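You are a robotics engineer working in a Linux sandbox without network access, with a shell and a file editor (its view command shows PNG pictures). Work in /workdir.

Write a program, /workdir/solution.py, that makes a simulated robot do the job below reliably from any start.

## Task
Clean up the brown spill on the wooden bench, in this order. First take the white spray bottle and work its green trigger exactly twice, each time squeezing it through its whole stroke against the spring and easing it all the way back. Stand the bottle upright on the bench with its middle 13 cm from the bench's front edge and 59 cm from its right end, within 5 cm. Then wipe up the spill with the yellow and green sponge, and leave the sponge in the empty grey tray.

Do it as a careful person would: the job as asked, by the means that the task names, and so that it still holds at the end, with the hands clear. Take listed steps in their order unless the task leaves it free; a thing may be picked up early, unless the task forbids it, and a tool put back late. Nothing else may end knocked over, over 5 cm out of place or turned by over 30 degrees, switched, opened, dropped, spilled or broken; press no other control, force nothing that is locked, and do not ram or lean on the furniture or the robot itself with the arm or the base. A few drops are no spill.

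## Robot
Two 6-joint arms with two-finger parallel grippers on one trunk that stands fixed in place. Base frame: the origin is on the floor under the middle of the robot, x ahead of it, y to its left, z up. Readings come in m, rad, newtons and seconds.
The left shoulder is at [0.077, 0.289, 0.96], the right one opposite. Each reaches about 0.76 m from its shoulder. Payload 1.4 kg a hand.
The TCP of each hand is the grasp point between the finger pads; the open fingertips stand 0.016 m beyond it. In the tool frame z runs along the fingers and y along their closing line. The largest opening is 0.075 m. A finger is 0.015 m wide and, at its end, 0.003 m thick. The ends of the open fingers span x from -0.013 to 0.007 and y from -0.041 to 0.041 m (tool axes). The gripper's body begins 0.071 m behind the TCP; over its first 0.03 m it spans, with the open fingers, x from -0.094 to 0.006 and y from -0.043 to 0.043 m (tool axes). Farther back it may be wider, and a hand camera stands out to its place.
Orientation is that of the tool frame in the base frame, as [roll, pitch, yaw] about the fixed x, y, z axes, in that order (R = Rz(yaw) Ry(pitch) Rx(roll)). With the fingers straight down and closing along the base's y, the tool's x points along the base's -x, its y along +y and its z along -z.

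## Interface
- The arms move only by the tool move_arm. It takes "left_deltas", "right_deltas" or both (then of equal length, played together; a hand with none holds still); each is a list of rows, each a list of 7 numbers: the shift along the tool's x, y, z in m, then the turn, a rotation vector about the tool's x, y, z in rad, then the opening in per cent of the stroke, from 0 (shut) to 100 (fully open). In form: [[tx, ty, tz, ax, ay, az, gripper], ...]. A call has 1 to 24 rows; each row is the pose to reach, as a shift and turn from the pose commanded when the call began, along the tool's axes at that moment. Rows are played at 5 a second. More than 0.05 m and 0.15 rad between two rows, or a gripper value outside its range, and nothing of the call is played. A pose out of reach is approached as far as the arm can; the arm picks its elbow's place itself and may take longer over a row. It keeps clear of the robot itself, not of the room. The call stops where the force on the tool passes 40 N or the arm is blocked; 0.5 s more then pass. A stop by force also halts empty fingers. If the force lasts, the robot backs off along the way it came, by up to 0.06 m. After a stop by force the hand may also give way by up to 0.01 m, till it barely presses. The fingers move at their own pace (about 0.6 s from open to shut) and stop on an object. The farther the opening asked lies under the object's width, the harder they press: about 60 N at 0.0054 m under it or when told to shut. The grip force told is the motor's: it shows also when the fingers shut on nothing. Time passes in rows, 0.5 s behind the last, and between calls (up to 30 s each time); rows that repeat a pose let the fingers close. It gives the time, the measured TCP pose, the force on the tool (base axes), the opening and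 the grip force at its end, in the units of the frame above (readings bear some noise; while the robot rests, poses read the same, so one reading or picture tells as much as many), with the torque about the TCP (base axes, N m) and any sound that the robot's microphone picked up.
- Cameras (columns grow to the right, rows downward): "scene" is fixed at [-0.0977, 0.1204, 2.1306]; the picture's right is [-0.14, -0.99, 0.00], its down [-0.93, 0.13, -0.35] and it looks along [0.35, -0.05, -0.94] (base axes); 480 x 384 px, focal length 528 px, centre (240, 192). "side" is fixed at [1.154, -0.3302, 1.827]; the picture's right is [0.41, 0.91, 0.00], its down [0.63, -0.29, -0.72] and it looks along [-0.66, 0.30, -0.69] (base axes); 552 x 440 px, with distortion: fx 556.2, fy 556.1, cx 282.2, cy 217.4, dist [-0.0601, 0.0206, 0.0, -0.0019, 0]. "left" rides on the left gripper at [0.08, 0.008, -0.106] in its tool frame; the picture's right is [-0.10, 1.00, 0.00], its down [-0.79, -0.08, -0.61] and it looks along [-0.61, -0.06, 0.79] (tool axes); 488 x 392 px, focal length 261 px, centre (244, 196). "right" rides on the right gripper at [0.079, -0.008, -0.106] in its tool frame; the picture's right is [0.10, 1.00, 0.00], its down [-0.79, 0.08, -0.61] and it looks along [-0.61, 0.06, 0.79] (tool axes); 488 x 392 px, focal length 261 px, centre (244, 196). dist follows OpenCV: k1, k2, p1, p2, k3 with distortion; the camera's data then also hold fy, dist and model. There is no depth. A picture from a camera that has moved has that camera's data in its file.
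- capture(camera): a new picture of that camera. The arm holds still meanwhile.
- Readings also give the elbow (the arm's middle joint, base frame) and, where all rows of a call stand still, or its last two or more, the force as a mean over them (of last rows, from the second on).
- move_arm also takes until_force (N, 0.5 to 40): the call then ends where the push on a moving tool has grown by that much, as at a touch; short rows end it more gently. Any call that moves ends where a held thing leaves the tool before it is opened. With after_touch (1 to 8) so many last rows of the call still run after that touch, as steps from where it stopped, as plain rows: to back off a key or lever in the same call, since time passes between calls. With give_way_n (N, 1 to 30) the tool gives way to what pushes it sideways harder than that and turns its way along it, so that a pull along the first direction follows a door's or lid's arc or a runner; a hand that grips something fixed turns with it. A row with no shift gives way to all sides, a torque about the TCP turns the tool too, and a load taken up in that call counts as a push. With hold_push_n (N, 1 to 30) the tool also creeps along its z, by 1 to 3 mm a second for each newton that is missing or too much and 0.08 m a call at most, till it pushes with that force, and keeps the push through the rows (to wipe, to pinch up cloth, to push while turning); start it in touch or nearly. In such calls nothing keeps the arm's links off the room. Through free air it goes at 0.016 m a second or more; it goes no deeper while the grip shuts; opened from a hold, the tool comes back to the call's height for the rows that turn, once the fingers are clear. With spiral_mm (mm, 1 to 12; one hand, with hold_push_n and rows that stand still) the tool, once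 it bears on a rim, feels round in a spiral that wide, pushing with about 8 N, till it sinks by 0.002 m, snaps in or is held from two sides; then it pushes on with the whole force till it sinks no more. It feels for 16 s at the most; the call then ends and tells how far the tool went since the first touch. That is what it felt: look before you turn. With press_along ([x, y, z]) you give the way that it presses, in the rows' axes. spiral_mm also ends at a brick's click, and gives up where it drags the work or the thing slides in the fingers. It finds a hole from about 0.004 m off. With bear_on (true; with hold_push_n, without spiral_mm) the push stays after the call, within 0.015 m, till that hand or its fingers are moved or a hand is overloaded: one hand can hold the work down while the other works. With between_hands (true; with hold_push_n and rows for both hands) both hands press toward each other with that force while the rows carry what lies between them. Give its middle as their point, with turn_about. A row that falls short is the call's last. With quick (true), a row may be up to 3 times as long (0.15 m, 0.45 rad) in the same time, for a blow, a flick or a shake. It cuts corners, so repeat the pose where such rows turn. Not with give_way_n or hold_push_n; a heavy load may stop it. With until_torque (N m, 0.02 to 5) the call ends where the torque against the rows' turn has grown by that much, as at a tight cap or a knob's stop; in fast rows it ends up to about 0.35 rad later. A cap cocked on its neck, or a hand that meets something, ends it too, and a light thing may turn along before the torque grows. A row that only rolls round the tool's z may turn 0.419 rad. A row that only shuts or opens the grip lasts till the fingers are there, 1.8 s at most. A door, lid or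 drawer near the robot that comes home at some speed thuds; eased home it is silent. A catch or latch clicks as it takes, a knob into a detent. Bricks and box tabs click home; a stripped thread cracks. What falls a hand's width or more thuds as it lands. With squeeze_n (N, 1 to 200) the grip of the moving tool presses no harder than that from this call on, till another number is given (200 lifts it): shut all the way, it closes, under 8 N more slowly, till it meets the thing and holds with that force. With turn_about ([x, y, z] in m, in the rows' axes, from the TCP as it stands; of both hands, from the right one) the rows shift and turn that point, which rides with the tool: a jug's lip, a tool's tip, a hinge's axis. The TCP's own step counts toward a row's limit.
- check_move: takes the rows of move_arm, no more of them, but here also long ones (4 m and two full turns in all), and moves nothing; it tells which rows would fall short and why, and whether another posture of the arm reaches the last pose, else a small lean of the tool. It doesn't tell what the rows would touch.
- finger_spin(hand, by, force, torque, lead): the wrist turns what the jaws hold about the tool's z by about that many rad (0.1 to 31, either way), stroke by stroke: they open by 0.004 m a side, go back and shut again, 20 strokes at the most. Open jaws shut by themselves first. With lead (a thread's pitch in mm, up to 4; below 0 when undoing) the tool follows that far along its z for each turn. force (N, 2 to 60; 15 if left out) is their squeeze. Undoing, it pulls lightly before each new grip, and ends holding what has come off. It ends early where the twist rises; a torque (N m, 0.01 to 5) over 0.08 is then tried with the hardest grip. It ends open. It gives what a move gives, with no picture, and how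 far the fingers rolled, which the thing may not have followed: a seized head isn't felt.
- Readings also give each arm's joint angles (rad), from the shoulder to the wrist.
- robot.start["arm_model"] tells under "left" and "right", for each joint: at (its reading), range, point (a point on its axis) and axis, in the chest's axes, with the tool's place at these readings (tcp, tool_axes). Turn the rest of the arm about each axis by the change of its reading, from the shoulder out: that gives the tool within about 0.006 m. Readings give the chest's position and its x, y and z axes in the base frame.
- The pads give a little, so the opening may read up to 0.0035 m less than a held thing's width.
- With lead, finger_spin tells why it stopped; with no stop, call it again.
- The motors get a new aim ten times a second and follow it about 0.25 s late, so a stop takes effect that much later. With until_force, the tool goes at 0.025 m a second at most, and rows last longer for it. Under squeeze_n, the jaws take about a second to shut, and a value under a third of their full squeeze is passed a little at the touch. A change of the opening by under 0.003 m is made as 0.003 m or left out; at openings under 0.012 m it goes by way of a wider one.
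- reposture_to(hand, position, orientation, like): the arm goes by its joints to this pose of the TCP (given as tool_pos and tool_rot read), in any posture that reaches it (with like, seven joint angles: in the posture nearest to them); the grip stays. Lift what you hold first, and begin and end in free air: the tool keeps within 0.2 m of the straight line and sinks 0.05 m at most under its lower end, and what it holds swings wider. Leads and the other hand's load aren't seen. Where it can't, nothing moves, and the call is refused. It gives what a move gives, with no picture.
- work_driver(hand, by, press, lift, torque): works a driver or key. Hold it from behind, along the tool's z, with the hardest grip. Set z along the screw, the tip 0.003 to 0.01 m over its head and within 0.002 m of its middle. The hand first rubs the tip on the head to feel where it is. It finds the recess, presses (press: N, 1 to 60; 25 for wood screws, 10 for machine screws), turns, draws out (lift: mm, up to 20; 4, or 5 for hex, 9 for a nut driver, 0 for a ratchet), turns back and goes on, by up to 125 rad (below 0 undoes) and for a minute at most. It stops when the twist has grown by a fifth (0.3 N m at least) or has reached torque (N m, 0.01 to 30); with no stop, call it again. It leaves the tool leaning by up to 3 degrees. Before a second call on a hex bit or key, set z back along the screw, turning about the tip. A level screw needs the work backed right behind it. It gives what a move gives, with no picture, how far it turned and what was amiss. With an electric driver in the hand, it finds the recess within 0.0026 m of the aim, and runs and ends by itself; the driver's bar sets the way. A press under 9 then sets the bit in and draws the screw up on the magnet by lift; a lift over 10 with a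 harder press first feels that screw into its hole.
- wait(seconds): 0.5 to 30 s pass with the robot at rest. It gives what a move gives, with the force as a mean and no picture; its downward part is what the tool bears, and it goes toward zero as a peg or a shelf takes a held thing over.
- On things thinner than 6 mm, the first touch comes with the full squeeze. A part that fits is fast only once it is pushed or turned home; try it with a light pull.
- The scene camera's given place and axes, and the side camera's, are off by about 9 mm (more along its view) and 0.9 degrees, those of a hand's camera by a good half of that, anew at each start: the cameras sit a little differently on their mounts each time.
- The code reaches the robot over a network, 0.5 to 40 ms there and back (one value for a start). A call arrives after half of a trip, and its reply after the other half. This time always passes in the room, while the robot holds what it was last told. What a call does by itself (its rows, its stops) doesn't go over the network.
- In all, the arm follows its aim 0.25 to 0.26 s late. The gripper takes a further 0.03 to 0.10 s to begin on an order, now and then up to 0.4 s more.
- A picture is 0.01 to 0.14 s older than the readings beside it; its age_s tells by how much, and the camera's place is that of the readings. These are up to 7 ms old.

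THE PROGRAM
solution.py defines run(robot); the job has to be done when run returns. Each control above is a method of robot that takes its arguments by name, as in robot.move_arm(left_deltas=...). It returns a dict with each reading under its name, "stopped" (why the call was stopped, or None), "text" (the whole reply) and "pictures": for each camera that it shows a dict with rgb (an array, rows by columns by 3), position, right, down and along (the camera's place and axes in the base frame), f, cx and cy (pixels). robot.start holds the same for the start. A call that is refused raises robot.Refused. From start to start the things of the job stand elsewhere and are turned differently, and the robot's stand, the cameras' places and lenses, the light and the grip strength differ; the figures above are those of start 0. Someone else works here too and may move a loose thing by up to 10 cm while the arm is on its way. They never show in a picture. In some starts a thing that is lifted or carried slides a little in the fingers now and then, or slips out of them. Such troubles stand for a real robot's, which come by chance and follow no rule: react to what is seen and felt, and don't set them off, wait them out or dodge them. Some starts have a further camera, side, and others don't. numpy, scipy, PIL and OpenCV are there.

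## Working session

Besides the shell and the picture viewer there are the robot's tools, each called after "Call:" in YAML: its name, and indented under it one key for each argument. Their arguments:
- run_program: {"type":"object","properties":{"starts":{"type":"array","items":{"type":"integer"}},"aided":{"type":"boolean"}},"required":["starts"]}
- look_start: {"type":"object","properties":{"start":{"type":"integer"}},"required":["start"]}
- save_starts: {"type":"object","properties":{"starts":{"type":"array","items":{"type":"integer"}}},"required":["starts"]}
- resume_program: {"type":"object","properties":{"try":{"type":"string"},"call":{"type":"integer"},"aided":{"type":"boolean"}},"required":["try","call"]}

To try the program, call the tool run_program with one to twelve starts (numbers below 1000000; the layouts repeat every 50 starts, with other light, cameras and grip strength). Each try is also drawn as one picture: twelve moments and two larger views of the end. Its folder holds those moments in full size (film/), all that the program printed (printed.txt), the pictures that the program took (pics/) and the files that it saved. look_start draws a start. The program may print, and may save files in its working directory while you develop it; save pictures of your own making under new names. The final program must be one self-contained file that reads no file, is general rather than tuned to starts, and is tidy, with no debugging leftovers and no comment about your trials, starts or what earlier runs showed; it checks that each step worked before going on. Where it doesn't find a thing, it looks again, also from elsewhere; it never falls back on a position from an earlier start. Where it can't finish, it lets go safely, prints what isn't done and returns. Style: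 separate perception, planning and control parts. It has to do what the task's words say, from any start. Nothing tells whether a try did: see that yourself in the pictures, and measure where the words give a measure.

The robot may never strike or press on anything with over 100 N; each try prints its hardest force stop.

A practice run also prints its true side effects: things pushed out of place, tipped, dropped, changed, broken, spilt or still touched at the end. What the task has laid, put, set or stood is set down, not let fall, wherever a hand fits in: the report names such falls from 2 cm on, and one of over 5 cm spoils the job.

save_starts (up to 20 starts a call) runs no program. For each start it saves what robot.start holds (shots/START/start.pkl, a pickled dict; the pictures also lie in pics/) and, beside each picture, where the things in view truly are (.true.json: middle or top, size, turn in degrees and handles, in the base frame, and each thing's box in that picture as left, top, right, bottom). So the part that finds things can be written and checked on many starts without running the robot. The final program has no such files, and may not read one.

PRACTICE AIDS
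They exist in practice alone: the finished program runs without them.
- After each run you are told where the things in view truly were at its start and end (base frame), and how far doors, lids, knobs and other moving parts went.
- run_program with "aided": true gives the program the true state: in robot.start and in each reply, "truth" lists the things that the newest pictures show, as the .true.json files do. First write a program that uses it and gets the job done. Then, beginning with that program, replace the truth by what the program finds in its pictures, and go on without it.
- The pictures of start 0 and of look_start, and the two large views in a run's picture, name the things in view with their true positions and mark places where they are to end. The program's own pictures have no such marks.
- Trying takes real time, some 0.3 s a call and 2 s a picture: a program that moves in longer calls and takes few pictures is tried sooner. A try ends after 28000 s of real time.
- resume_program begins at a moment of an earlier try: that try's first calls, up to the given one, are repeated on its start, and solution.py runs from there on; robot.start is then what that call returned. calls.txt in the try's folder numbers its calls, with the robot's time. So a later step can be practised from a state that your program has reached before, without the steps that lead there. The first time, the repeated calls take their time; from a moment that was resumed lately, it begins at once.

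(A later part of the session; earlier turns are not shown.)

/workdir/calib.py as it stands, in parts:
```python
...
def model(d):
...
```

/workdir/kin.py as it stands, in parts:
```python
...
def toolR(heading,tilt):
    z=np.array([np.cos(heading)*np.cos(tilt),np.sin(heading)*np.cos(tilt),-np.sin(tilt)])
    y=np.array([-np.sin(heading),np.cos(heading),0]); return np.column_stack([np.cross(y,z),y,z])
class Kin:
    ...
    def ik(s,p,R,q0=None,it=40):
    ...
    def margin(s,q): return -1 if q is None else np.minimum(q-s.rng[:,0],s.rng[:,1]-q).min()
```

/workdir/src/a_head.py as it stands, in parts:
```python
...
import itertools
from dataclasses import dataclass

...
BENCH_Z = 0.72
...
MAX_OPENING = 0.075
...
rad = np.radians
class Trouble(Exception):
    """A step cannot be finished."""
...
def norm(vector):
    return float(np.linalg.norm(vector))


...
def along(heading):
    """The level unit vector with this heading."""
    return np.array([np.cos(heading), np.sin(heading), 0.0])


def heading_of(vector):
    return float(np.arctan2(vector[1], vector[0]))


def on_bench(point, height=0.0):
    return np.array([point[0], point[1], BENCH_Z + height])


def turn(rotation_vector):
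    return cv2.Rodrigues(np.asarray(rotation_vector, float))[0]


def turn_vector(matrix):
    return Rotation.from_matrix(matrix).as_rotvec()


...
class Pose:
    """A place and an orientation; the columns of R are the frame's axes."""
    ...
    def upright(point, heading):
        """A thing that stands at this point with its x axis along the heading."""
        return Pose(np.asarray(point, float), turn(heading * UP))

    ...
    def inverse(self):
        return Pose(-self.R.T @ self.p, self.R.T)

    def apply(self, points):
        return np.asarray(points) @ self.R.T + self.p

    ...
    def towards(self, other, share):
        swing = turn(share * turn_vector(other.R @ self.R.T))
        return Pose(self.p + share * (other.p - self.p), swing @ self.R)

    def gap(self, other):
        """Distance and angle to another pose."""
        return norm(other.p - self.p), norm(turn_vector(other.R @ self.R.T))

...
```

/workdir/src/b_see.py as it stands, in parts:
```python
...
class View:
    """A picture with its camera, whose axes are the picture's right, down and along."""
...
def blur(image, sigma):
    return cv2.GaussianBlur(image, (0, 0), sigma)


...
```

View /workdir/v/a.png

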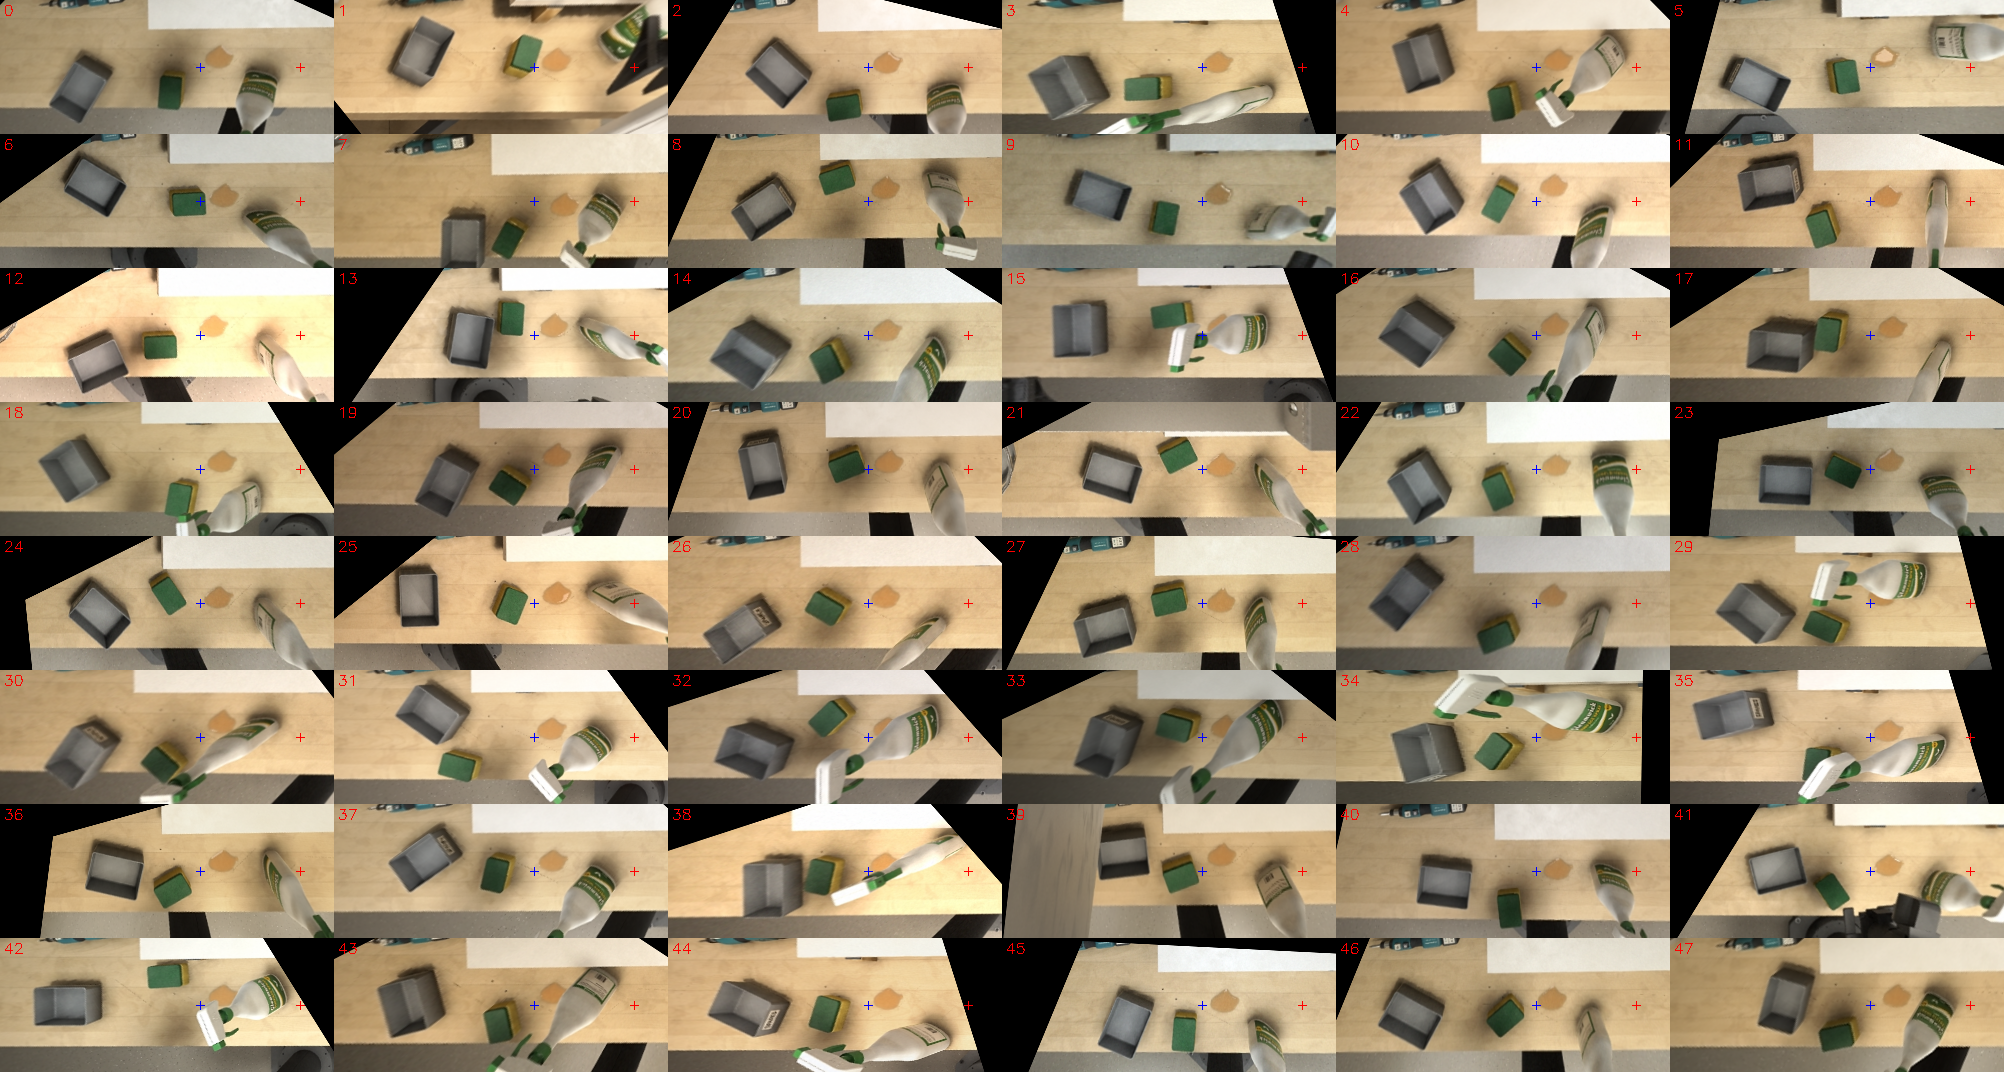

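```bash
cd /workdir; cat > col.py <<'E'
exec(open('src/a_head.py').read()); exec(open('src/b_see.py').read())
import pickle,json,glob
np.set_printoptions(suppress=True,precision=2,linewidth=200)
rows=[]
for s in range(60):
    d=pickle.load(open(f'shots/{s}/start.pkl','rb'))
    th={t['name']:t for t in json.load(open(f'shots/{s}/pics/000_left.true.json'))['things']}
    v=View(d['pictures']['left']); im=blur(v.rgb,1)
    ch=lambda px:np.r_[np.log(px[0]/px[1]),np.log(px[2]/px[1]),px[1]]
    r,g,b=cv2.split(im); w=(r>g*0.97)&(g>b*1.15)&(g>100); wood=np.median(im[w],0)
    def box(n,f):
        if 'box' not in th.get(n,{}): return np.full(3,np.nan)
        x0,y0,x1,y1=th[n]['box']; px=im[y0:y1,x0:x1].reshape(-1,3); m=f(px)
        return ch(np.median(px[m],0)) if m.sum()>60 else np.full(3,np.nan)
    sp=box('sponge',lambda p:(p[:,1]>p[:,0]*1.05)&(p[:,1]>p[:,2]*1.1))
    tr=box('fittings tray',lambda p:(np.log(p[:,0]/p[:,2])<np.log(wood[0]/wood[2])-0.25)&(p[:,1]>70))
    fi=ch(np.mean(im[325:380,150:330].reshape(-1,3),0))
    rows.append(np.r_[ch(wood),sp,tr,fi])
R=np.array(rows)
for n,i in zip(('wood','sponge','tray','finger'),(0,3,6,9)):
    print(n,'pct',np.nanpercentile(R[:,i:i+3],[0,10,50,90,100],axis=0).T.tolist().__repr__() if 0 else np.nanpercentile(R[:,i:i+3],[0,10,50,90,100],axis=0).T.ravel())
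    print('   -wood',np.nanpercentile(R[:,i:i+2]-R[:,:2],[0,10,50,90,100],axis=0).T.ravel(),' -finger',np.nanpercentile(R[:,i:i+2]-R[:,9:11],[0,10,50,90,100],axis=0).T.ravel())
E
python3 col.py
```

```text
wood pct [  0.09   0.11   0.15   0.18   0.22  -0.33  -0.31  -0.27  -0.24  -0.21 132.51 138.68 158.94 190.13 205.79]
   -wood [0. 0. 0. 0. 0. 0. 0. 0. 0. 0.]  -finger [ 0.06  0.09  0.12  0.12  0.13 -0.26 -0.23 -0.21 -0.16 -0.13]
sponge pct [ -0.57  -0.53  -0.45  -0.36  -0.3   -0.6   -0.52  -0.44  -0.37  -0.28  43.15  55.77  87.04 115.01 143.75]
   -wood [-0.69 -0.67 -0.6  -0.51 -0.46 -0.3  -0.24 -0.18 -0.11 -0.06]  -finger [-0.59 -0.55 -0.48 -0.41 -0.39 -0.49 -0.44 -0.38 -0.32 -0.28]
tray pct [ -0.06  -0.03   0.02   0.06   0.09  -0.11  -0.09  -0.06  -0.01   0.03  75.97  89.59 103.72 124.46 158.74]
   -wood [-0.15 -0.14 -0.13 -0.11 -0.08  0.16  0.18  0.23  0.24  0.25]  -finger [-0.03 -0.03 -0.02 -0.01  0.   -0.02  0.    0.01  0.02  0.04]
finger pct [ -0.03  -0.     0.04   0.08   0.11  -0.12  -0.11  -0.07  -0.02   0.01  41.24  59.52  74.8   95.31 105.32]
   -wood [-0.13 -0.12 -0.12 -0.09 -0.06  0.13  0.16  0.21  0.23  0.26]  -finger [0. 0. 0. 0. 0. 0. 0. 0. 0. 0.]
```

```bash
cd /workdir; cat > crop.py <<'E'
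import sys,cv2,numpy as np
# crop.py out scale gamma file:x0,y0,x1,y1 ...
out=sys.argv[1]; sc=float(sys.argv[2]); ga=float(sys.argv[3]); ims=[]
for a in sys.argv[4:]:
    f,b=a.split(':'); x0,y0,x1,y1=map(int,b.split(','))
    im=cv2.imread(f)[y0:y1,x0:x1]; im=(255*(im/255.)**ga).astype(np.uint8); im=cv2.resize(im,None,fx=sc,fy=sc,interpolation=cv2.INTER_CUBIC)
    for x in range((x0//50+1)*50,x1,50): im[::6,int((x-x0)*sc)]=(0,0,255); cv2.putText(im,str(x),(int((x-x0)*sc),12),0,.45,(0,0,255),1)
    for y in range((y0//50+1)*50,y1,50): im[int((y-y0)*sc),::6]=(0,0,255); cv2.putText(im,str(y),(0,int((y-y0)*sc)),0,.45,(0,0,255),1)
    ims.append(im)
H=max(i.shape[0] for i in ims)
cv2.imwrite(out,np.hstack([cv2.copyMakeBorder(i,0,H-i.shape[0],0,4,0) for i in ims]))
E
ls runs/005_start4/pics | grep png | tr '\n' ' '; P=runs/005_start4/pics; python3 crop.py v/a.png 1.7 0.6 $P/002_right.png:0,140,488,392 $P/017_right.png:0,140,488,392; python3 crop.py v/b.png 3 0.5 $P/025_left.png:30,60,300,340  $P/036_right.png:260,40,488,330; python3 -c "
import cv2,numpy as np
a=cv2.imread('v/a.png');b=cv2.imread('v/b.png');W=max(a.shape[1],b.shape[1])
cv2.imwrite('v/a.png',np.vstack([cv2.copyMakeBorder(i,0,0,0,W-i.shape[1],0) for i in(a,b)]))"
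```

```text
000_left.png 000_right.png 000_scene.png 000_side.png 001_left.png 002_right.png 008_right.png 011_right.png 014_right.png 017_right.png 019_scene.png 022_scene.png 025_left.png 029_left.png 032_left.png 034_side.png 035_scene.png 036_right.png 
```

View /workdir/v/a.png

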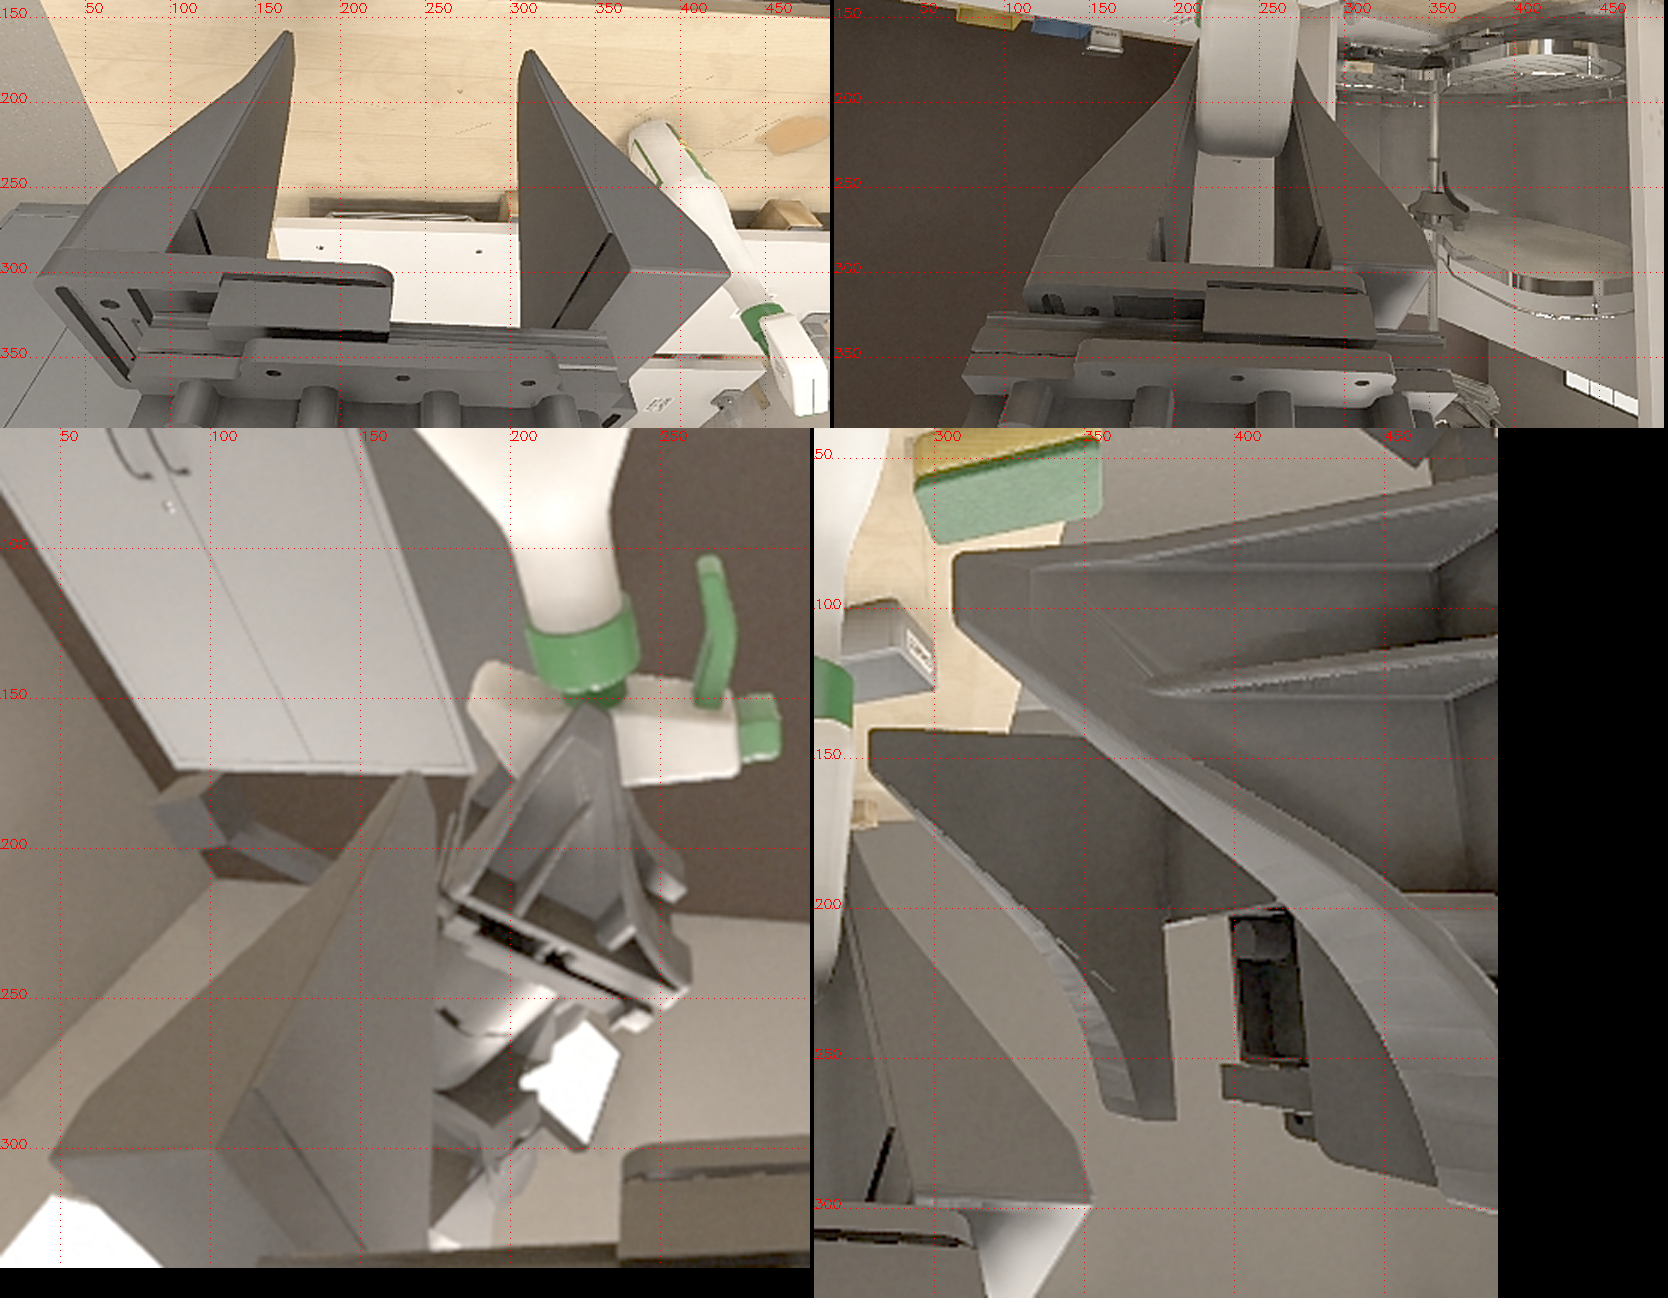

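```bash
cd /workdir; cat > reach2.py <<'E'
import pickle,json,glob; from kin import *
r=np.radians
for s in range(50):
  d=pickle.load(open(f'shots/{s}/start.pkl','rb'))
  th={t['name']:t for f in glob.glob(f'shots/{s}/pics/*true.json') for t in json.load(open(f))['things']}
  k=Kin(d['arm_model']['left'],np.array(d['chest position'])); be=np.array(th['bench front strip']['top'])
  c=np.array(th['sponge']['corners']); e=c[0]-c[1]; yaw=np.arctan2(e[1],e[0]); sp=np.array(th['sponge']['centre']); tr=np.array(th['fittings tray']['centre']); ty=r(th['fittings tray']['yaw']+90)
  def ok(p,h,t):
    q0=np.array([0.3,0.8,1.3,0.5,1.57,0]); return k.margin(k.ik(p,toolR(h,r(t)),q0))>0.05
  T=range(40,95,5); m=lambda f:''.join('#' if f(t) else '.' for t in T)
  far=be+[0.05,-0.10,0.025]; hs=np.arctan2(far[1]-.3,far[0]-.06); w=lambda a,p:(a+p/2)%p-p/2
  if be[0]>0.47: print(s,be[:2],'sponge',m(lambda t:ok(sp,yaw,t) and ok(sp+[0,0,.08],yaw,t)),'spill',m(lambda t:ok(far,hs,t)),'tray',m(lambda t:any(ok(tr+[0,0,.06],w(ty,np.pi)+a,t) and ok(tr,w(ty,np.pi)+a,t) for a in(0,np.pi,-np.pi))),'cross',m(lambda t:ok(tr+[0,0,.06],w(ty+np.pi/2,np.pi),t)))
E
python3 reach2.py
```

```text
1 [0.5 0. ] sponge #########.. spill ####....... tray ########### cross ###########
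2 [0.5 0.1] sponge ########### spill #######.... tray ########### cross ###########
3 [0.5 0. ] sponge ########### spill ####....... tray ########### cross ###########
4 [0.5 0.1] sponge ########### spill #######.... tray ##########. cross ###########
5 [0.55 0.1 ] sponge ########### spill #####...... tray ########### cross ###########
6 [0.55 0.05] sponge #######.... spill ###........ tray ######..... cross ######.....
9 [0.55 0.05] sponge ########### spill ###........ tray ########### cross ##########.
10 [0.5  0.05] sponge ########### spill #####...... tray ########### cross ###########
11 [0.5 0. ] sponge ########### spill ####....... tray ########### cross #########..
12 [0.5  0.05] sponge ########### spill #####...... tray ########### cross ###########
13 [0.5 0.1] sponge #########.. spill #######.... tray ########### cross ###########
14 [0.5  0.05] sponge ########### spill #####...... tray ########### cross ###########
17 [0.5  0.05] sponge ########### spill #####...... tray ########### cross ###########
18 [0.55 0.05] sponge ########### spill ###........ tray ##########. cross ###########
21 [0.5 0. ] sponge #######.... spill ####....... tray ########### cross ###########
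22 [0.5  0.05] sponge ########### spill #####...... tray ########### cross ###########
24 [0.55 0.1 ] sponge #######.... spill #####...... tray ########### cross ###########
25 [0.55 0.  ] sponge ########... spill ##......... tray #########.. cross .....######
26 [0.5  0.05] sponge ########### spill #####...... tray ########### cross ###########
27 [0.5  0.05] sponge ##########. spill #####...... tray ########### cross ###########
28 [0.5 0.1] sponge ########### spill #######.... tray ##########. cross #########..
29 [0.55 0.1 ] sponge ########### spill #####...... tray ########### cross ###########
30 [0.5  0.05] sponge ########### spill #####...... tray ########### cross ###########
31 [0.5 0.1] sponge ########### spill #######.... tray #########.. cross #########..
34 [0.5  0.05] sponge ########### spill #####...... tray ########### cross ###########
35 [0.5  0.05] sponge ########### spill #####...... tray ..######### cross #########..
36 [0.5 0. ] sponge ########### spill ####....... tray ########### cross ###########
37 [0.5 0.1] sponge ########### spill #######.... tray ########### cross ##########.
39 [0.5  0.05] sponge ########### spill #####...... tray ########### cross ##########.
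40 [0.5  0.05] sponge ########### spill #####...... tray ########### cross ###########
42 [0.5  0.05] sponge #####...... spill #####...... tray ########### cross ###########
43 [0.5 0.1] sponge ########### spill #######.... tray ########### cross ###########
44 [0.5 0. ] sponge ########### spill ####....... tray ########### cross ###########
45 [0.55 0.05] sponge ########### spill ###........ tray ########### cross ###########
48 [0.5 0.1] sponge ########### spill #######.... tray ########### cross ###########
49 [0.5 0.1] sponge ########### spill #######.... tray ########### cross ##########.
```

```bash
cd /workdir/src; cat > b_see.py <<'E'
# ======================================================================================
# Perception
# ======================================================================================

# ---- Pictures ----


def ramp(values, low, high):
    return np.clip((values - low) / (high - low), 0, 1).astype(np.float32)


def blur(image, sigma):
    return cv2.GaussianBlur(image, (0, 0), sigma)


def blobs(mask, least_area):
    """The connected patches of a mask as arrays of (column, row), the largest first."""
    _, labels, stats, _ = cv2.connectedComponentsWithStats(mask.astype(np.uint8))
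    areas = stats[:, cv2.CC_STAT_AREA]
    keep = [i for i in np.argsort(-areas) if i > 0 and areas[i] >= least_area]
    return [np.argwhere(labels == i)[:, ::-1] for i in keep]


def fill_hull(image, pixels, value):
    corners = np.round(np.clip(pixels, -20000, 20000) * 16).astype(np.int32)
    cv2.fillConvexPoly(image, cv2.convexHull(corners), value, cv2.LINE_8, 4)


def camera_pose(picture):
    axes = np.column_stack([picture["right"], picture["down"], picture["along"]])
    return Pose(np.array(picture["position"], float), Rotation.from_matrix(axes).as_matrix())


class View:
    """A picture with the pose of its camera, whose axes are right, down and along."""

    def __init__(self, picture, pose, gains=1.0):
        self.rgb = np.asarray(picture["rgb"], np.float32) * np.float32(gains)
        self.pose = pose
        self.focal = float(picture["f"])
        self.centre = np.array([picture["cx"], picture["cy"]]) - 0.5
        self.clear = np.ones(self.rgb.shape[:2], np.float32)

    def project(self, points):
        local = (np.asarray(points) - self.pose.p) @ self.pose.R
        return local[..., :2] / np.maximum(local[..., 2:], 0.01) * self.focal + self.centre

    def ray(self, pixel):
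        return self.pose.R @ np.append((pixel - self.centre) / self.focal, 1.0)

    def at_height(self, pixel, z):
        """Where this pixel's ray meets a level plane, or None."""
        ray = self.ray(pixel)
        reach = (z - self.pose.p[2]) / ray[2]
        return self.pose.p + reach * ray if 0.03 < reach < 1.0 else None

    def pixels_per_metre(self, point):
        return self.focal / max((point - self.pose.p) @ self.pose.R[:, 2], 0.03)

    def hide(self, corners):
        """Disregard what lies behind a convex body."""
        fill_hull(self.clear, self.project(corners), 0.0)

    @cached_property
    def chroma(self):
        """log(red / green) and log(green / blue): colour without brightness."""
        red, green, blue = cv2.split(np.log(blur(self.rgb, 0.7) + 8))
        return red - green, green - blue

    @cached_property
    def warmth(self):
        return self.chroma[0] + self.chroma[1]

    @cached_property
    def brightness(self):
        """Relative to the bench's wood."""
        level = blur(self.rgb[..., 1], 0.7)
        wood = level[(self.warmth > 0.22) & (self.warmth < 0.5) & (level > 70)]
        return level / (np.median(wood) if len(wood) > 500 else 170.0)

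    @cached_property
    def green(self):
        red, green, blue = cv2.split(blur(self.rgb, 0.5))
        return ramp((green - np.maximum(red, blue)) / (green + 20), 0.09, 0.20)

    @cached_property
    def yellow(self):
        redder, less_blue = self.chroma
        return ramp(less_blue - redder, 0.30, 0.50) * ramp(redder, -0.2, -0.1)

    @cached_property
    def white(self):
        return ramp(np.abs(self.chroma).sum(0), 0.26, 0.18) * ramp(self.brightness, 0.3, 0.45)

    @cached_property
    def grey(self):
        return ramp(np.abs(self.chroma).sum(0), 0.24, 0.15) * ramp(self.brightness, 1.2, 1.0)


class TopView:
    """A level patch seen from straight above: rows run along x, columns along y."""

    def __init__(self, view, centre, half_size, cell=0.002):
        self.cell = cell
        steps = [np.arange(-half, half, cell) for half in half_size]
        self.x, self.y = np.meshgrid(centre[0] + steps[0], centre[1] + steps[1], indexing="ij")
        self.points = np.dstack([self.x, self.y, np.full_like(self.x, centre[2])])
        self.pixels = view.project(self.points).astype(np.float32)
        self.seen = self.sample(view.clear) > 0.99

    def sample(self, image):
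        return cv2.remap(image, self.pixels, None, cv2.INTER_LINEAR)

    def places(self, cells):
        return self.points[cells[:, 1], cells[:, 0]]


# ---- Shapes: convex parts that are coloured, or plain and only hide what is behind them ----


@dataclass
class Part:
    corners: np.ndarray
    coloured: bool

    def far_to_near(self, eye):
        return [self]


@dataclass
class Split:
    """Two groups of parts with a plane between them, which settles which hides the other."""

    normal: tuple
    offset: float
    behind: object
    ahead: object

    def far_to_near(self, eye):
        order = (self.behind, self.ahead)
        far, near = order if eye @ self.normal > self.offset else order[::-1]
        return far.far_to_near(eye) + near.far_to_near(eye)


@dataclass
class Shape:
    parts: object
    centre: tuple
    radius: float


def slab(profile, width, coloured):
    """A profile in x and z, drawn out along y."""
    corners = [(x, y, z) for x, z in profile for y in (-width / 2, width / 2)]
    return Part(np.array(corners), coloured)


def rounded(length, width, radius, z):
    """The outline of a level rectangle with round corners."""
    angles = np.repeat(np.arange(4) * np.pi / 2, 5) + np.tile(np.linspace(0, np.pi / 2, 5), 4)
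    quarters = np.repeat([(1, 1), (-1, 1), (-1, -1), (1, -1)], 5, axis=0)
    outline = quarters * (length / 2 - radius, width / 2 - radius)
    outline += radius * np.column_stack([np.cos(angles), np.sin(angles)])
    return np.column_stack([outline, np.full(len(outline), z)])


def block(length, width, radius, bottom, top, coloured):
    return Part(np.vstack([rounded(length, width, radius, z) for z in (bottom, top)]), coloured)


def cylinder(radius, bottom, top, coloured):
    return block(2 * radius, 2 * radius, radius, bottom, top, coloured)


def bottle_shape():
    """The bottle from its shoulder up, green parts coloured. Origin: its foot; x: the nozzle."""
    x_axis, z_axis = (1, 0, 0), (0, 0, 1)
    shoulder = np.vstack([rounded(0.07, 0.04, 0.02, 0.14), rounded(0.03, 0.03, 0.015, 0.18)])
    neck = Split(z_axis, 0.18, Part(shoulder, False), cylinder(0.0155, 0.18, 0.2056, False))
    cap = Split(z_axis, 0.2235, cylinder(0.0163, 0.2056, 0.2235, True),
                cylinder(0.010, 0.2235, 0.237, True))
    trigger = Split(
        z_axis, 0.22,
        slab([(0.0408, 0.22), (0.0478, 0.22), (0.044, 0.1997), (0.0398, 0.1997)], 0.012, True),
        slab([(0.040, 0.246), (0.0334, 0.244), (0.0408, 0.22), (0.0478, 0.22)], 0.012, True))
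    under_head = Split(x_axis, 0.03, Split(z_axis, 0.2056, neck, cap), trigger)
    head = slab([(-0.018, 0.235), (0.005, 0.236), (0.046, 0.2476), (0.046, 0.27), (-0.018, 0.27)],
                0.025, False)
    tail = slab([(-0.018, 0.235), (-0.018, 0.27), (-0.026, 0.268), (-0.033, 0.26),
                 (-0.044, 0.228), (-0.039, 0.224)], 0.025, False)
    nozzle = slab([(0.046, 0.251), (0.059, 0.251), (0.059, 0.266), (0.046, 0.266)], 0.015, True)
    middle = Split((-0.28, 0, 1), 0.2346, under_head, head)
    parts = Split(x_axis, 0.046, Split(x_axis, -0.018, tail, middle), nozzle)
    return Shape(parts, (0.012, 0, 0.228), 0.075)


BOTTLE = bottle_shape()
BOTTLE_MIDDLE = np.array([0.005, 0.0, 0.135])
COLLAR = np.array([0.0, 0.0, 0.216])
SPONGE_SIZE = np.array([0.09, 0.06, 0.032])
SPONGE = Shape(block(0.09, 0.06, 0.008, 0.0, 0.032, True), (0, 0, 0.016), 0.085)
TRAY_SIZE = np.array([0.15, 0.11, 0.045])
TRAY = Shape(block(0.15, 0.11, 0.008, 0.0, 0.045, True), (0, 0, 0.022), 0.135)


# ---- Fitting a shape to a colour mask ----


class Fitter:
    """Compares a shape with a mask, in a square cut-out around a place."""

    FINE = 3

    def __init__(self, view, mask, shape, place, size=110):
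        self.view, self.shape = view, shape
        span = 2 * shape.radius * view.pixels_per_metre(place)
        self.size = int(min(size, span))
        self.zoom = self.size / span
        self.corner = view.project(place) - span / 2
        self.metres_per_cell = 2 * shape.radius / self.size
        self.mask = self.cut(mask)
        self.clear = (self.cut(view.clear) > 0.99).astype(np.float32)

    def cut(self, image):
        shift = -self.corner * self.zoom
        matrix = np.array([[self.zoom, 0, shift[0]], [0, self.zoom, shift[1]]])
        return cv2.warpAffine(blur(image, 0.35 / self.zoom), matrix, (self.size, self.size))

    def draw(self, pose, coloured=True):
        canvas = np.zeros((self.size * self.FINE,) * 2, np.uint8)
        for part in self.shape.parts.far_to_near(pose.inverse().apply(self.view.pose.p)):
            cells = (self.view.project(pose.apply(part.corners)) - self.corner) * self.zoom
            fill_hull(canvas, (cells + 0.5) * self.FINE - 0.5, 255 * (part.coloured == coloured))
        small = cv2.resize(canvas, (self.size, self.size), interpolation=cv2.INTER_AREA)
        return small * self.clear / 255

    def refine(self, guess, spread, blurs):
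        """The best pose near the guess; spread is its uncertainty (3 shifts, 3 turns)."""
        pivot = guess.apply(self.shape.centre)

        def moved(change):
            swing = turn(change[3:])
            return Pose(pivot + change[:3] + swing @ (guess.p - pivot), swing @ guess.R)

        steps = self.metres_per_cell * np.repeat([0.7, 1.5 / self.shape.radius], 3)
        prior = 1 / np.square(spread)
        change = np.zeros(6)
        for sigma in blurs:
            def drawn(offset):
                return blur(self.draw(moved(change + offset)), sigma).ravel()

            error = blur(self.mask * self.clear, sigma).ravel() - drawn(0)
            slopes = np.array([(drawn(e) - drawn(-e)) / (2 * e.sum()) for e in np.diag(steps)])
            weighted = slopes * 0.2 * sigma / (1 + (error / 0.3) ** 2)
            change += np.linalg.solve(weighted @ slopes.T + np.diag(prior),
                                      weighted @ error - prior * change)
        return moved(change)

    def judge(self, pose):
        drawn = self.draw(pose)
        rim = cv2.dilate(drawn, np.ones((7, 7), np.uint8)) * self.clear
        shared = np.minimum(drawn, self.mask).sum()
        overlap = shared / max(np.maximum(drawn, self.mask * rim).sum(), 1.0)
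        return Sighting(pose, overlap, (2 * shared - drawn.sum()) * self.metres_per_cell ** 2)


@dataclass
class Sighting:
    pose: Pose
    overlap: float      # of shape and mask, 0 to 1
    evidence: float     # area that agrees less area that does not, in square metres


COARSE_TO_FINE = (6, 6, 4, 4, 3, 2, 2, 1.5, 1, 1)
ROUGH = (0.03, 0.03, 0.015, rad(4), rad(4), rad(25))
NEAR = (0.012, 0.012, 0.008, rad(4), rad(4), rad(8))


def track_bottle(view, guess, spread=NEAR):
    """The bottle near where it is expected, or None."""
    fitter = Fitter(view, view.green, BOTTLE, guess.apply(BOTTLE.centre), size=140)
    found = fitter.judge(fitter.refine(guess, spread, (10, 8) + COARSE_TO_FINE + (1,)))
    return found if found.overlap > 0.55 and found.evidence > 0.6e-4 else None


def find_bottle(view):
    """The standing bottle anywhere in the picture, or None."""
    sightings = []
    for blob in blobs(view.green * view.clear > 0.5, 15)[:10]:
        collar = view.at_height(blob.mean(0), BENCH_Z + COLLAR[2])
        if collar is None or len(blob) > (0.06 * view.pixels_per_metre(collar)) ** 2:
            continue
        fitter = Fitter(view, view.green, BOTTLE, collar, size=64)
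        white = fitter.cut(view.white)
        target = blur(fitter.mask * fitter.clear, 2)
        guesses = [Pose.upright(on_bench(collar), rad(h)) for h in range(0, 360, 15)]
        guesses.sort(key=lambda pose: np.square(target - blur(fitter.draw(pose), 2)).sum())
        for guess in guesses[:5]:
            found = fitter.judge(fitter.refine(guess, ROUGH, (4, 3, 2, 2, 1.5, 1, 1)))
            plain = fitter.draw(found.pose, coloured=False)
            if found.overlap > 0.5 and (plain * white).sum() > 0.6 * plain.sum():
                sightings.append(found)
    if not sightings:
        return None
    best = track_bottle(view, max(sightings, key=lambda found: found.evidence).pose)
    return best if best and best.evidence > 3.5e-4 and best.pose.lean < rad(12) else None


def fit_flat_thing(view, mask, shape, places, least_overlap):
    """The best fit of a thing that lies on the bench at one of these places, or None."""
    sightings = []
    for place in places:
        fitter = Fitter(view, mask, shape, on_bench(place, shape.centre[2]), size=70)
        for heading in (-60, 0, 60):
            guess = Pose.upright(on_bench(place), rad(heading))
            sightings.append(fitter.judge(fitter.refine(guess, ROUGH, (5, 5, 4, 3, 2, 2, 1))))
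    if not sightings:
        return None
    rough = max(sightings, key=lambda found: found.overlap).pose
    guess = Pose.upright(on_bench(rough.p), rough.heading)
    fitter = Fitter(view, mask, shape, guess.apply(shape.centre))
    found = fitter.judge(fitter.refine(guess, ROUGH, COARSE_TO_FINE))
    whole = view.project(found.pose.apply(shape.parts.corners)).round().astype(int)
    inside = np.all((whole >= 0) & (whole < view.clear.shape[::-1]), axis=1)
    plausible = abs(found.pose.p[2] - BENCH_Z) < 0.035 and found.pose.lean < rad(12)
    return found if found.overlap > least_overlap and plausible and inside.mean() > 0.7 else None


def find_sponge(view):
    mask = np.maximum(view.green, view.yellow)
    mask = cv2.morphologyEx(mask, cv2.MORPH_CLOSE, np.ones((5, 5), np.uint8))
    places = []
    for blob in blobs(mask * view.clear > 0.5, 150)[:6]:
        place = view.at_height(blob.mean(0), BENCH_Z + SPONGE_SIZE[2] / 2)
        if place is not None and 0.002 < len(blob) / view.pixels_per_metre(place) ** 2 < 0.013:
            places.append(place)
    return fit_flat_thing(view, mask, SPONGE, places, 0.8)


def find_tray(view, front_x):
    top = TopView(view, (front_x + 0.16, 0.1, BENCH_Z + 0.025), (0.2, 0.7), cell=0.005)
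    grey = top.sample(view.grey) * top.seen * (top.x > front_x)
    contrast = blur(grey, 6) - blur(grey, 18)
    peaks = (contrast == cv2.dilate(contrast, np.ones((15, 15), np.uint8))) & (contrast > 0.25)
    places = top.points[peaks][np.argsort(-contrast[peaks])][:4]
    mask = cv2.morphologyEx(view.grey, cv2.MORPH_CLOSE, np.ones((5, 5), np.uint8))
    return fit_flat_thing(view, mask, TRAY, places, 0.75)


def find_stain(view, centre, half_size):
    """The points of a patch of the bench that are browner than its wood, and the share seen."""
    top = TopView(view, on_bench(centre), half_size)
    warmth, redder = top.sample(view.warmth), top.sample(view.chroma[0])
    colourful = cv2.dilate(np.maximum(view.green, view.yellow), np.ones((7, 7), np.uint8))
    bare = top.seen & (top.sample(colourful) < 0.5) & (top.sample(view.brightness) > 0.55)
    wood = bare & (warmth > 0.18)
    if wood.sum() < 200:
        return [], 0.0
    brown = (bare & (warmth > np.percentile(warmth[wood], 35) + 0.17)
             & (redder > np.percentile(redder[wood], 35) + 0.06))
    return [top.places(blob) for blob in blobs(brown, 5)], float(top.seen.mean())


def find_edge(view, place, outward, half_size):
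    """Where the bench ends near a place, as a coordinate along the outward direction, or None."""
    top = TopView(view, on_bench(place), half_size)
    wood = top.sample(ramp(view.warmth, 0.12, 0.3) * ramp(view.brightness, 0.45, 0.9))
    best, edge = 0.3, None
    for skew in rad(np.arange(-8, 9)):
        outness = (top.points - on_bench(place))[top.seen] @ along(heading_of(outward) + skew)
        band = np.round(outness / top.cell).astype(int) + 200
        counts = np.convolve(np.bincount(band, minlength=400), np.ones(6), "valid")
        sums = np.convolve(np.bincount(band, wood[top.seen], minlength=400), np.ones(6), "valid")
        means = sums / np.maximum(counts, 1)
        drop = np.where(np.minimum(counts[:-6], counts[6:]) > 90, means[:-6] - means[6:], 0)
        if drop.max() > best:
            best, edge = drop.max(), place @ outward + (np.argmax(drop) + 5.5 - 200) * top.cell
    return edge


# ---- The hand cameras, calibrated against their own fingers ----

FINGERTIP = np.array([0.0057, 0.0393, 0.016])
FINGER = np.array([(0.008, -0.002, 0.018), (0.008, 0.005, 0.018), (-0.004, -0.002, 0.018),
                   (0.007, 0.024, -0.04), (0.007, 0.028, -0.06), (0.007, -0.002, -0.06),
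                   (-0.05, -0.002, -0.04), (-0.08, -0.002, -0.06)])
PALM = np.array([(x, y, z) for x in (0.008, -0.09) for y in (-0.07, 0.07) for z in (-0.057, -0.1)])


def finger_corners(opening):
    """The corners of both fingers in the tool frame."""
    finger = FINGER + (0, opening / 2, 0)
    return finger, finger * (1, -1, 1)


def find_fingertip(level, expected):
    """The end of a dark finger that comes from below, to a fraction of a pixel, or None."""
    left, top = np.round(expected - (28, 28)).astype(int)
    window = cv2.resize(level[top:top + 64, left:left + 56], None, fx=4, fy=4)
    dark, light = np.percentile(window, 4), np.percentile(window, 60)
    fingers = blobs(window < (dark + light) / 2, 1000)
    if not fingers or light < 1.5 * dark:
        return None
    columns, rows = fingers[0].T
    end = rows.min()
    width = np.count_nonzero(rows == end + 40) / 4
    if end < 4 or rows.max() < window.shape[0] - 1 or not 10.5 < width < 17.5:
        return None
    return np.array([left + (columns[rows < end + 16].mean() + 0.5) / 4, top + end / 4]) - 0.5


class HandCamera:
    """Knows its true place on the hand and its colour cast."""

    def __init__(self, picture, tool):
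        self.given_mount = self.mount = tool.inverse() @ camera_pose(picture)
        self.brightest = np.zeros(picture["rgb"].shape[:2], np.float32)
        self.gains = np.ones(3)
        self.calibrated = False

    def calibrate(self, picture):
        """Learn from a picture with open fingers; over several, only the fingers stay dark."""
        view = View(picture, self.given_mount)
        grey = view.rgb[-65:-10, 150:330].mean((0, 1))
        self.gains = grey.mean() / grey
        self.brightest = np.maximum(self.brightest, view.rgb.max(2))
        tips = np.array([FINGERTIP, FINGERTIP * (1, -1, 1)])
        pixels = [find_fingertip(self.brightest, pixel) for pixel in view.project(tips)]
        if any(pixel is None for pixel in pixels):
            return
        rays = [view.ray(pixel) / norm(view.ray(pixel)) for pixel in pixels]
        across = [np.eye(3) - np.outer(ray, ray) for ray in rays]
        place = np.linalg.solve(sum(across), sum(a @ tip for a, tip in zip(across, tips)))
        if norm(place - self.given_mount.p) < 0.015:
            self.mount, self.calibrated = Pose(place, self.given_mount.R), True

    def view(self, picture, tool, opening):
        view = View(picture, tool @ self.mount, self.gains)
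        for corners in (*finger_corners(opening), PALM):
            view.hide(tool.apply(corners))
        return view


E
sed -i 's/^from dataclasses import dataclass/from dataclasses import dataclass\nfrom functools import cached_property/' a_head.py
cat > c_plan.py <<'E'
# ======================================================================================
# Planning
# ======================================================================================

JOINT_STIFFNESS = np.array([80.0, 80.0, 80.0, 10.0, 10.0, 10.0])    # N m per rad


class Kinematics:
    """One arm's chain of six joints."""

    def __init__(self, model, chest):
        self.joints = [i for i, axis in enumerate(model["axis"]) if norm(axis) > 0.5]
        self.at = np.array(model["at"])[self.joints]
        self.limits = np.array(model["range"])[self.joints].T
        self.points = chest.apply(np.array(model["point"])[self.joints])
        axes = np.array(model["axis"])[self.joints] @ chest.R.T
        self.axes = axes / np.linalg.norm(axes, axis=1, keepdims=True)
        tool_axes = Rotation.from_matrix(np.array(model["tool_axes"]).T).as_matrix()
        self.tool = chest @ Pose(np.array(model["tcp"]), tool_axes)
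        self.ready = np.array([0.0, 0.4, 1.5, 0.5, np.pi / 2, 0.0])

    def forward(self, angles):
        """The tool's pose and the Jacobian (shift rows, then turn rows)."""
        chain, points, axes = Pose(np.zeros(3), np.eye(3)), [], []
        for point, axis, change in zip(self.points, self.axes, angles - self.at):
            points.append(chain.apply(point))
            axes.append(chain.R @ axis)
            swing = turn(axis * change)
            chain = chain @ Pose(point - swing @ point, swing)
        tool = chain @ self.tool
        return tool, np.hstack([np.cross(axes, tool.p - np.array(points)), axes]).T

    def solve(self, pose, start=None):
        """Joint angles that reach the pose, or None."""
        angles = self.ready if start is None else start
        weights = np.repeat([1.0, 0.2], 3)
        for _ in range(30):
            tool, jacobian = self.forward(angles)
            error = weights * np.append(pose.p - tool.p, turn_vector(pose.R @ tool.R.T))
            if norm(error) < 1e-4:
                return angles
            jacobian = weights[:, None] * jacobian
            step = jacobian.T @ np.linalg.solve(jacobian @ jacobian.T + 5e-5 * np.eye(6), error)
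            angles = np.clip(angles + step * min(1, 0.6 / np.abs(step).max()), *self.limits)
        return None

    def braced(self, angles, load):
        """The angles to command so that the soft joints come to these under a downward load."""
        return angles + load * self.forward(angles)[1][2] / JOINT_STIFFNESS

    def room(self, pose, load=0.0):
        """How far the joints stay from their limits at this pose (rad); below 0: out of reach."""
        angles = self.solve(pose)
        if angles is None:
            return -1.0
        both = np.array([angles, self.braced(angles, load)])
        stretched = np.array([0, 0, 0.25, 0, 0.2, 0])
        return float(np.minimum(both - self.limits[0] - stretched, self.limits[1] - both).min())


E
cat > d_ctl.py <<'E'
# ======================================================================================
# Control
# ======================================================================================


class Link:
    """The robot, with its newest readings."""

    def __init__(self, robot):
        self.robot = robot
        self.readings = robot.start

    def call(self, name, **arguments):
        try:
            reply = getattr(self.robot, name)(**arguments)
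        except self.robot.Refused as refusal:
            raise Trouble(f"the robot refused {name}: {refusal}") from refusal
        if "left_tool_pos" in reply:
            self.readings = reply
        return reply


class Hand:
    """One arm with its gripper and camera. It keeps track of the pose it has commanded."""

    ROWS_PER_CALL = 24

    def __init__(self, link, name):
        start = link.readings
        self.link, self.name = link, name
        chest = Pose(np.array(start["chest position"]), np.array(start["chest axes"]).T)
        self.arm = Kinematics(start["arm_model"][name], chest)
        self.camera = HandCamera(start["pictures"][name], self.pose)
        self.camera.calibrate(start["pictures"][name])
        self.command = self.aim = self.pose
        self.opening = MAX_OPENING
        self.load = 0.0

    def reading(self, what):
        return self.link.readings[f"{self.name}_{what}"]

    @property
    def pose(self):
        axes = Rotation.from_euler("xyz", self.reading("tool_rot")).as_matrix()
        return Pose(np.array(self.reading("tool_pos")), axes)

    @property
    def width(self):
        return self.reading("gripper_width")

    @property
    def angles(self):
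        return np.array(self.reading("joint angles"))[self.arm.joints]

    def look(self, calibrate=False):
        picture = self.link.call("capture", camera=self.name)["pictures"][self.name]
        if calibrate:
            self.camera.calibrate(picture)
        return self.camera.view(picture, self.pose, self.width)

    def move(self, goal, speed=0.2, load=None, opening=None, **options):
        """Go to a pose, easing in and out; the load and the opening change on the way."""
        distance, angle = self.aim.gap(goal)
        load = self.load if load is None else load
        opening = self.opening if opening is None else opening
        effort = distance + 0.3 * angle + 0.005 * abs(load - self.load)
        count = int(np.ceil(1.4 * 5 * effort / speed)) + 1
        shares = np.linspace(0, 1, count + 1)[1:]
        shares = 0.2 * shares + 0.4 * (1 - np.cos(np.pi * shares))
        path = self.path_to(goal, shares)
        loads = self.load + shares * (load - self.load)
        openings = self.opening + shares * (opening - self.opening)
        return self.follow(path, loads, openings, **options)

    def path_to(self, goal, shares):
        """Joint angles along the straight line, or evenly between both ends if that is barred."""
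        first = self.arm.solve(self.aim, self.angles)
        path = [self.angles if first is None else first]
        for share in shares:
            path.append(self.arm.solve(self.aim.towards(goal, share), path[-1]))
            if path[-1] is None:
                last = self.arm.solve(goal)
                if last is None:
                    raise Trouble(f"the {self.name} hand cannot reach {np.round(goal.p, 2)}")
                return [path[0] + part * (last - path[0]) for part in shares]
        return path[1:]

    def follow(self, path, loads, openings, **options):
        """Play a path of joint angles. Gives the reason if it was stopped, else None."""
        steps, previous = [], self.command
        for angles, load, opening in zip(path, loads, openings):
            command = self.arm.forward(self.arm.braced(angles, load))[0]
            distance, angle = previous.gap(command)
            count = int(max(distance / 0.045, angle / 0.135)) + 1
            steps += [(previous.towards(command, (i + 1) / count), opening) for i in range(count)]
            previous = command
        self.aim, self.load = self.arm.forward(path[-1])[0], loads[-1]
        for first in range(0, len(steps), self.ROWS_PER_CALL):
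            stopped = self.play(steps[first:first + self.ROWS_PER_CALL], **options)
            if stopped:
                self.forget_command()
                return stopped
        return None

    def play(self, steps, **options):
        rows = []
        for command, opening in steps:
            local = self.command.inverse() @ command
            per_cent = np.clip(100 * opening / MAX_OPENING, 0, 100)
            rows.append([float(value) for value in (*local.p, *turn_vector(local.R), per_cent)])
        reply = self.link.call("move_arm", **{f"{self.name}_deltas": rows}, **options)
        self.command, self.opening = steps[-1]
        return reply["stopped"]

    def forget_command(self):
        """Infer the commanded pose from the readings, as after a stop."""
        self.aim = self.pose
        self.command = self.arm.forward(self.arm.braced(self.angles, self.load))[0]

    def settle(self, goal, tolerance=0.0015, rounds=3):
        """Make up for the joints' friction, in free air."""
        for _ in range(rounds):
            pose = self.pose
            if norm(goal.p - pose.p) < tolerance:
                return
            self.move(Pose(self.aim.p + goal.p - pose.p, goal.R @ pose.R.T @ self.aim.R))

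    def set_opening(self, opening, step=MAX_OPENING, **options):
        """Work the fingers alone, by at most this step a row."""
        count = int(np.ceil(abs(opening - self.opening) / step - 1e-6))
        openings = [*np.linspace(self.opening, opening, count + 1)[1:], opening, opening]
        return self.play([(self.command, value) for value in openings], **options)


E
cat > ../devwrap.py <<'E'


import pickle as _pickle, traceback as _tb
class _Rec:
    def __init__(s,robot): s._r=robot; s.start=robot.start; s.Refused=robot.Refused; s.log=[('start',{},dict(robot.start))]
    def __getattr__(s,n):
        def f(**k):
            rep=getattr(s._r,n)(**k); s.log.append((n,k,dict(rep)))
            if rep.get('stopped'): print('   #STOP',len(s.log)-1,rep['stopped'])
            for line in rep.get('text','').split('\n'):
                if not line.startswith(('t:','left_','right_','chest','taken','left joints','right joints')): print('   #',len(s.log)-1,line[:200])
            return rep
        return f
def _truth(name):
    for n,k,r in _REC.log[::-1]:
        for t in r.get('truth') or []:
            if t['name']==name: return t
_run=run
def run(robot):
    global _REC
    np.set_printoptions(suppress=True,precision=4,linewidth=200)
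    _REC=_Rec(robot)
    try: _run(_REC)
    except Exception: _tb.print_exc(file=__import__('sys').stdout)
    finally: _pickle.dump(_REC.log,open('log.pkl','wb'))
E
cat > ../e4.py <<'E'
def run(robot):
    link=Link(robot); L=Hand(link,'left'); R=Hand(link,'right')
    def look(h,p,hd,dip):
        h.move(Pose.tool(p,rad(hd),rad(dip))); h.look(True); print(h.name,h.camera.calibrated,h.camera.mount.p-h.camera.given_mount.p,h.camera.gains)
    for h in (L,R): h.move(Pose(np.r_[h.aim.p[:2]*(0.9,1),1.05],Pose.tool([0,0,0],0,rad(70)).R))
    look(L,[0.30,0.2,1.05],0,72)
    look(R,[0.36,-0.24,1.07],35,55)
    look(R,[0.35,-0.14,1.07],0,55)
    look(R,[0.38,-0.45,1.05],-40,55)
    look(R,[0.46,-0.68,0.90],-75,50)
    be=_truth('bench front strip')['top']
    look(R,[be[0]-0.10,be[1]-0.86,0.82],-70,40)
    look(R,[0.38,-0.45,1.05],-40,55)
    look(L,[0.36,0.0,1.07],-45,50)
    look(L,[0.40,0.2,0.95],-35,65)
    sp=np.array(_truth('sponge')['centre']); look(L,on_bench(sp,0.12),-40,55)
    look(L,on_bench(np.array(be)+[-0.01,-0.01,0],0.12),-50,45)
    tr=np.array(_truth('fittings tray')['centre']); look(L,on_bench(tr,0.16)-[0.02,0,0],0,55)
    link.call('capture',camera='scene')
E
cd ..; cat src/a_head.py src/b_see.py src/c_plan.py src/d_ctl.py e4.py devwrap.py > solution.py
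```

```text
(no output)
```

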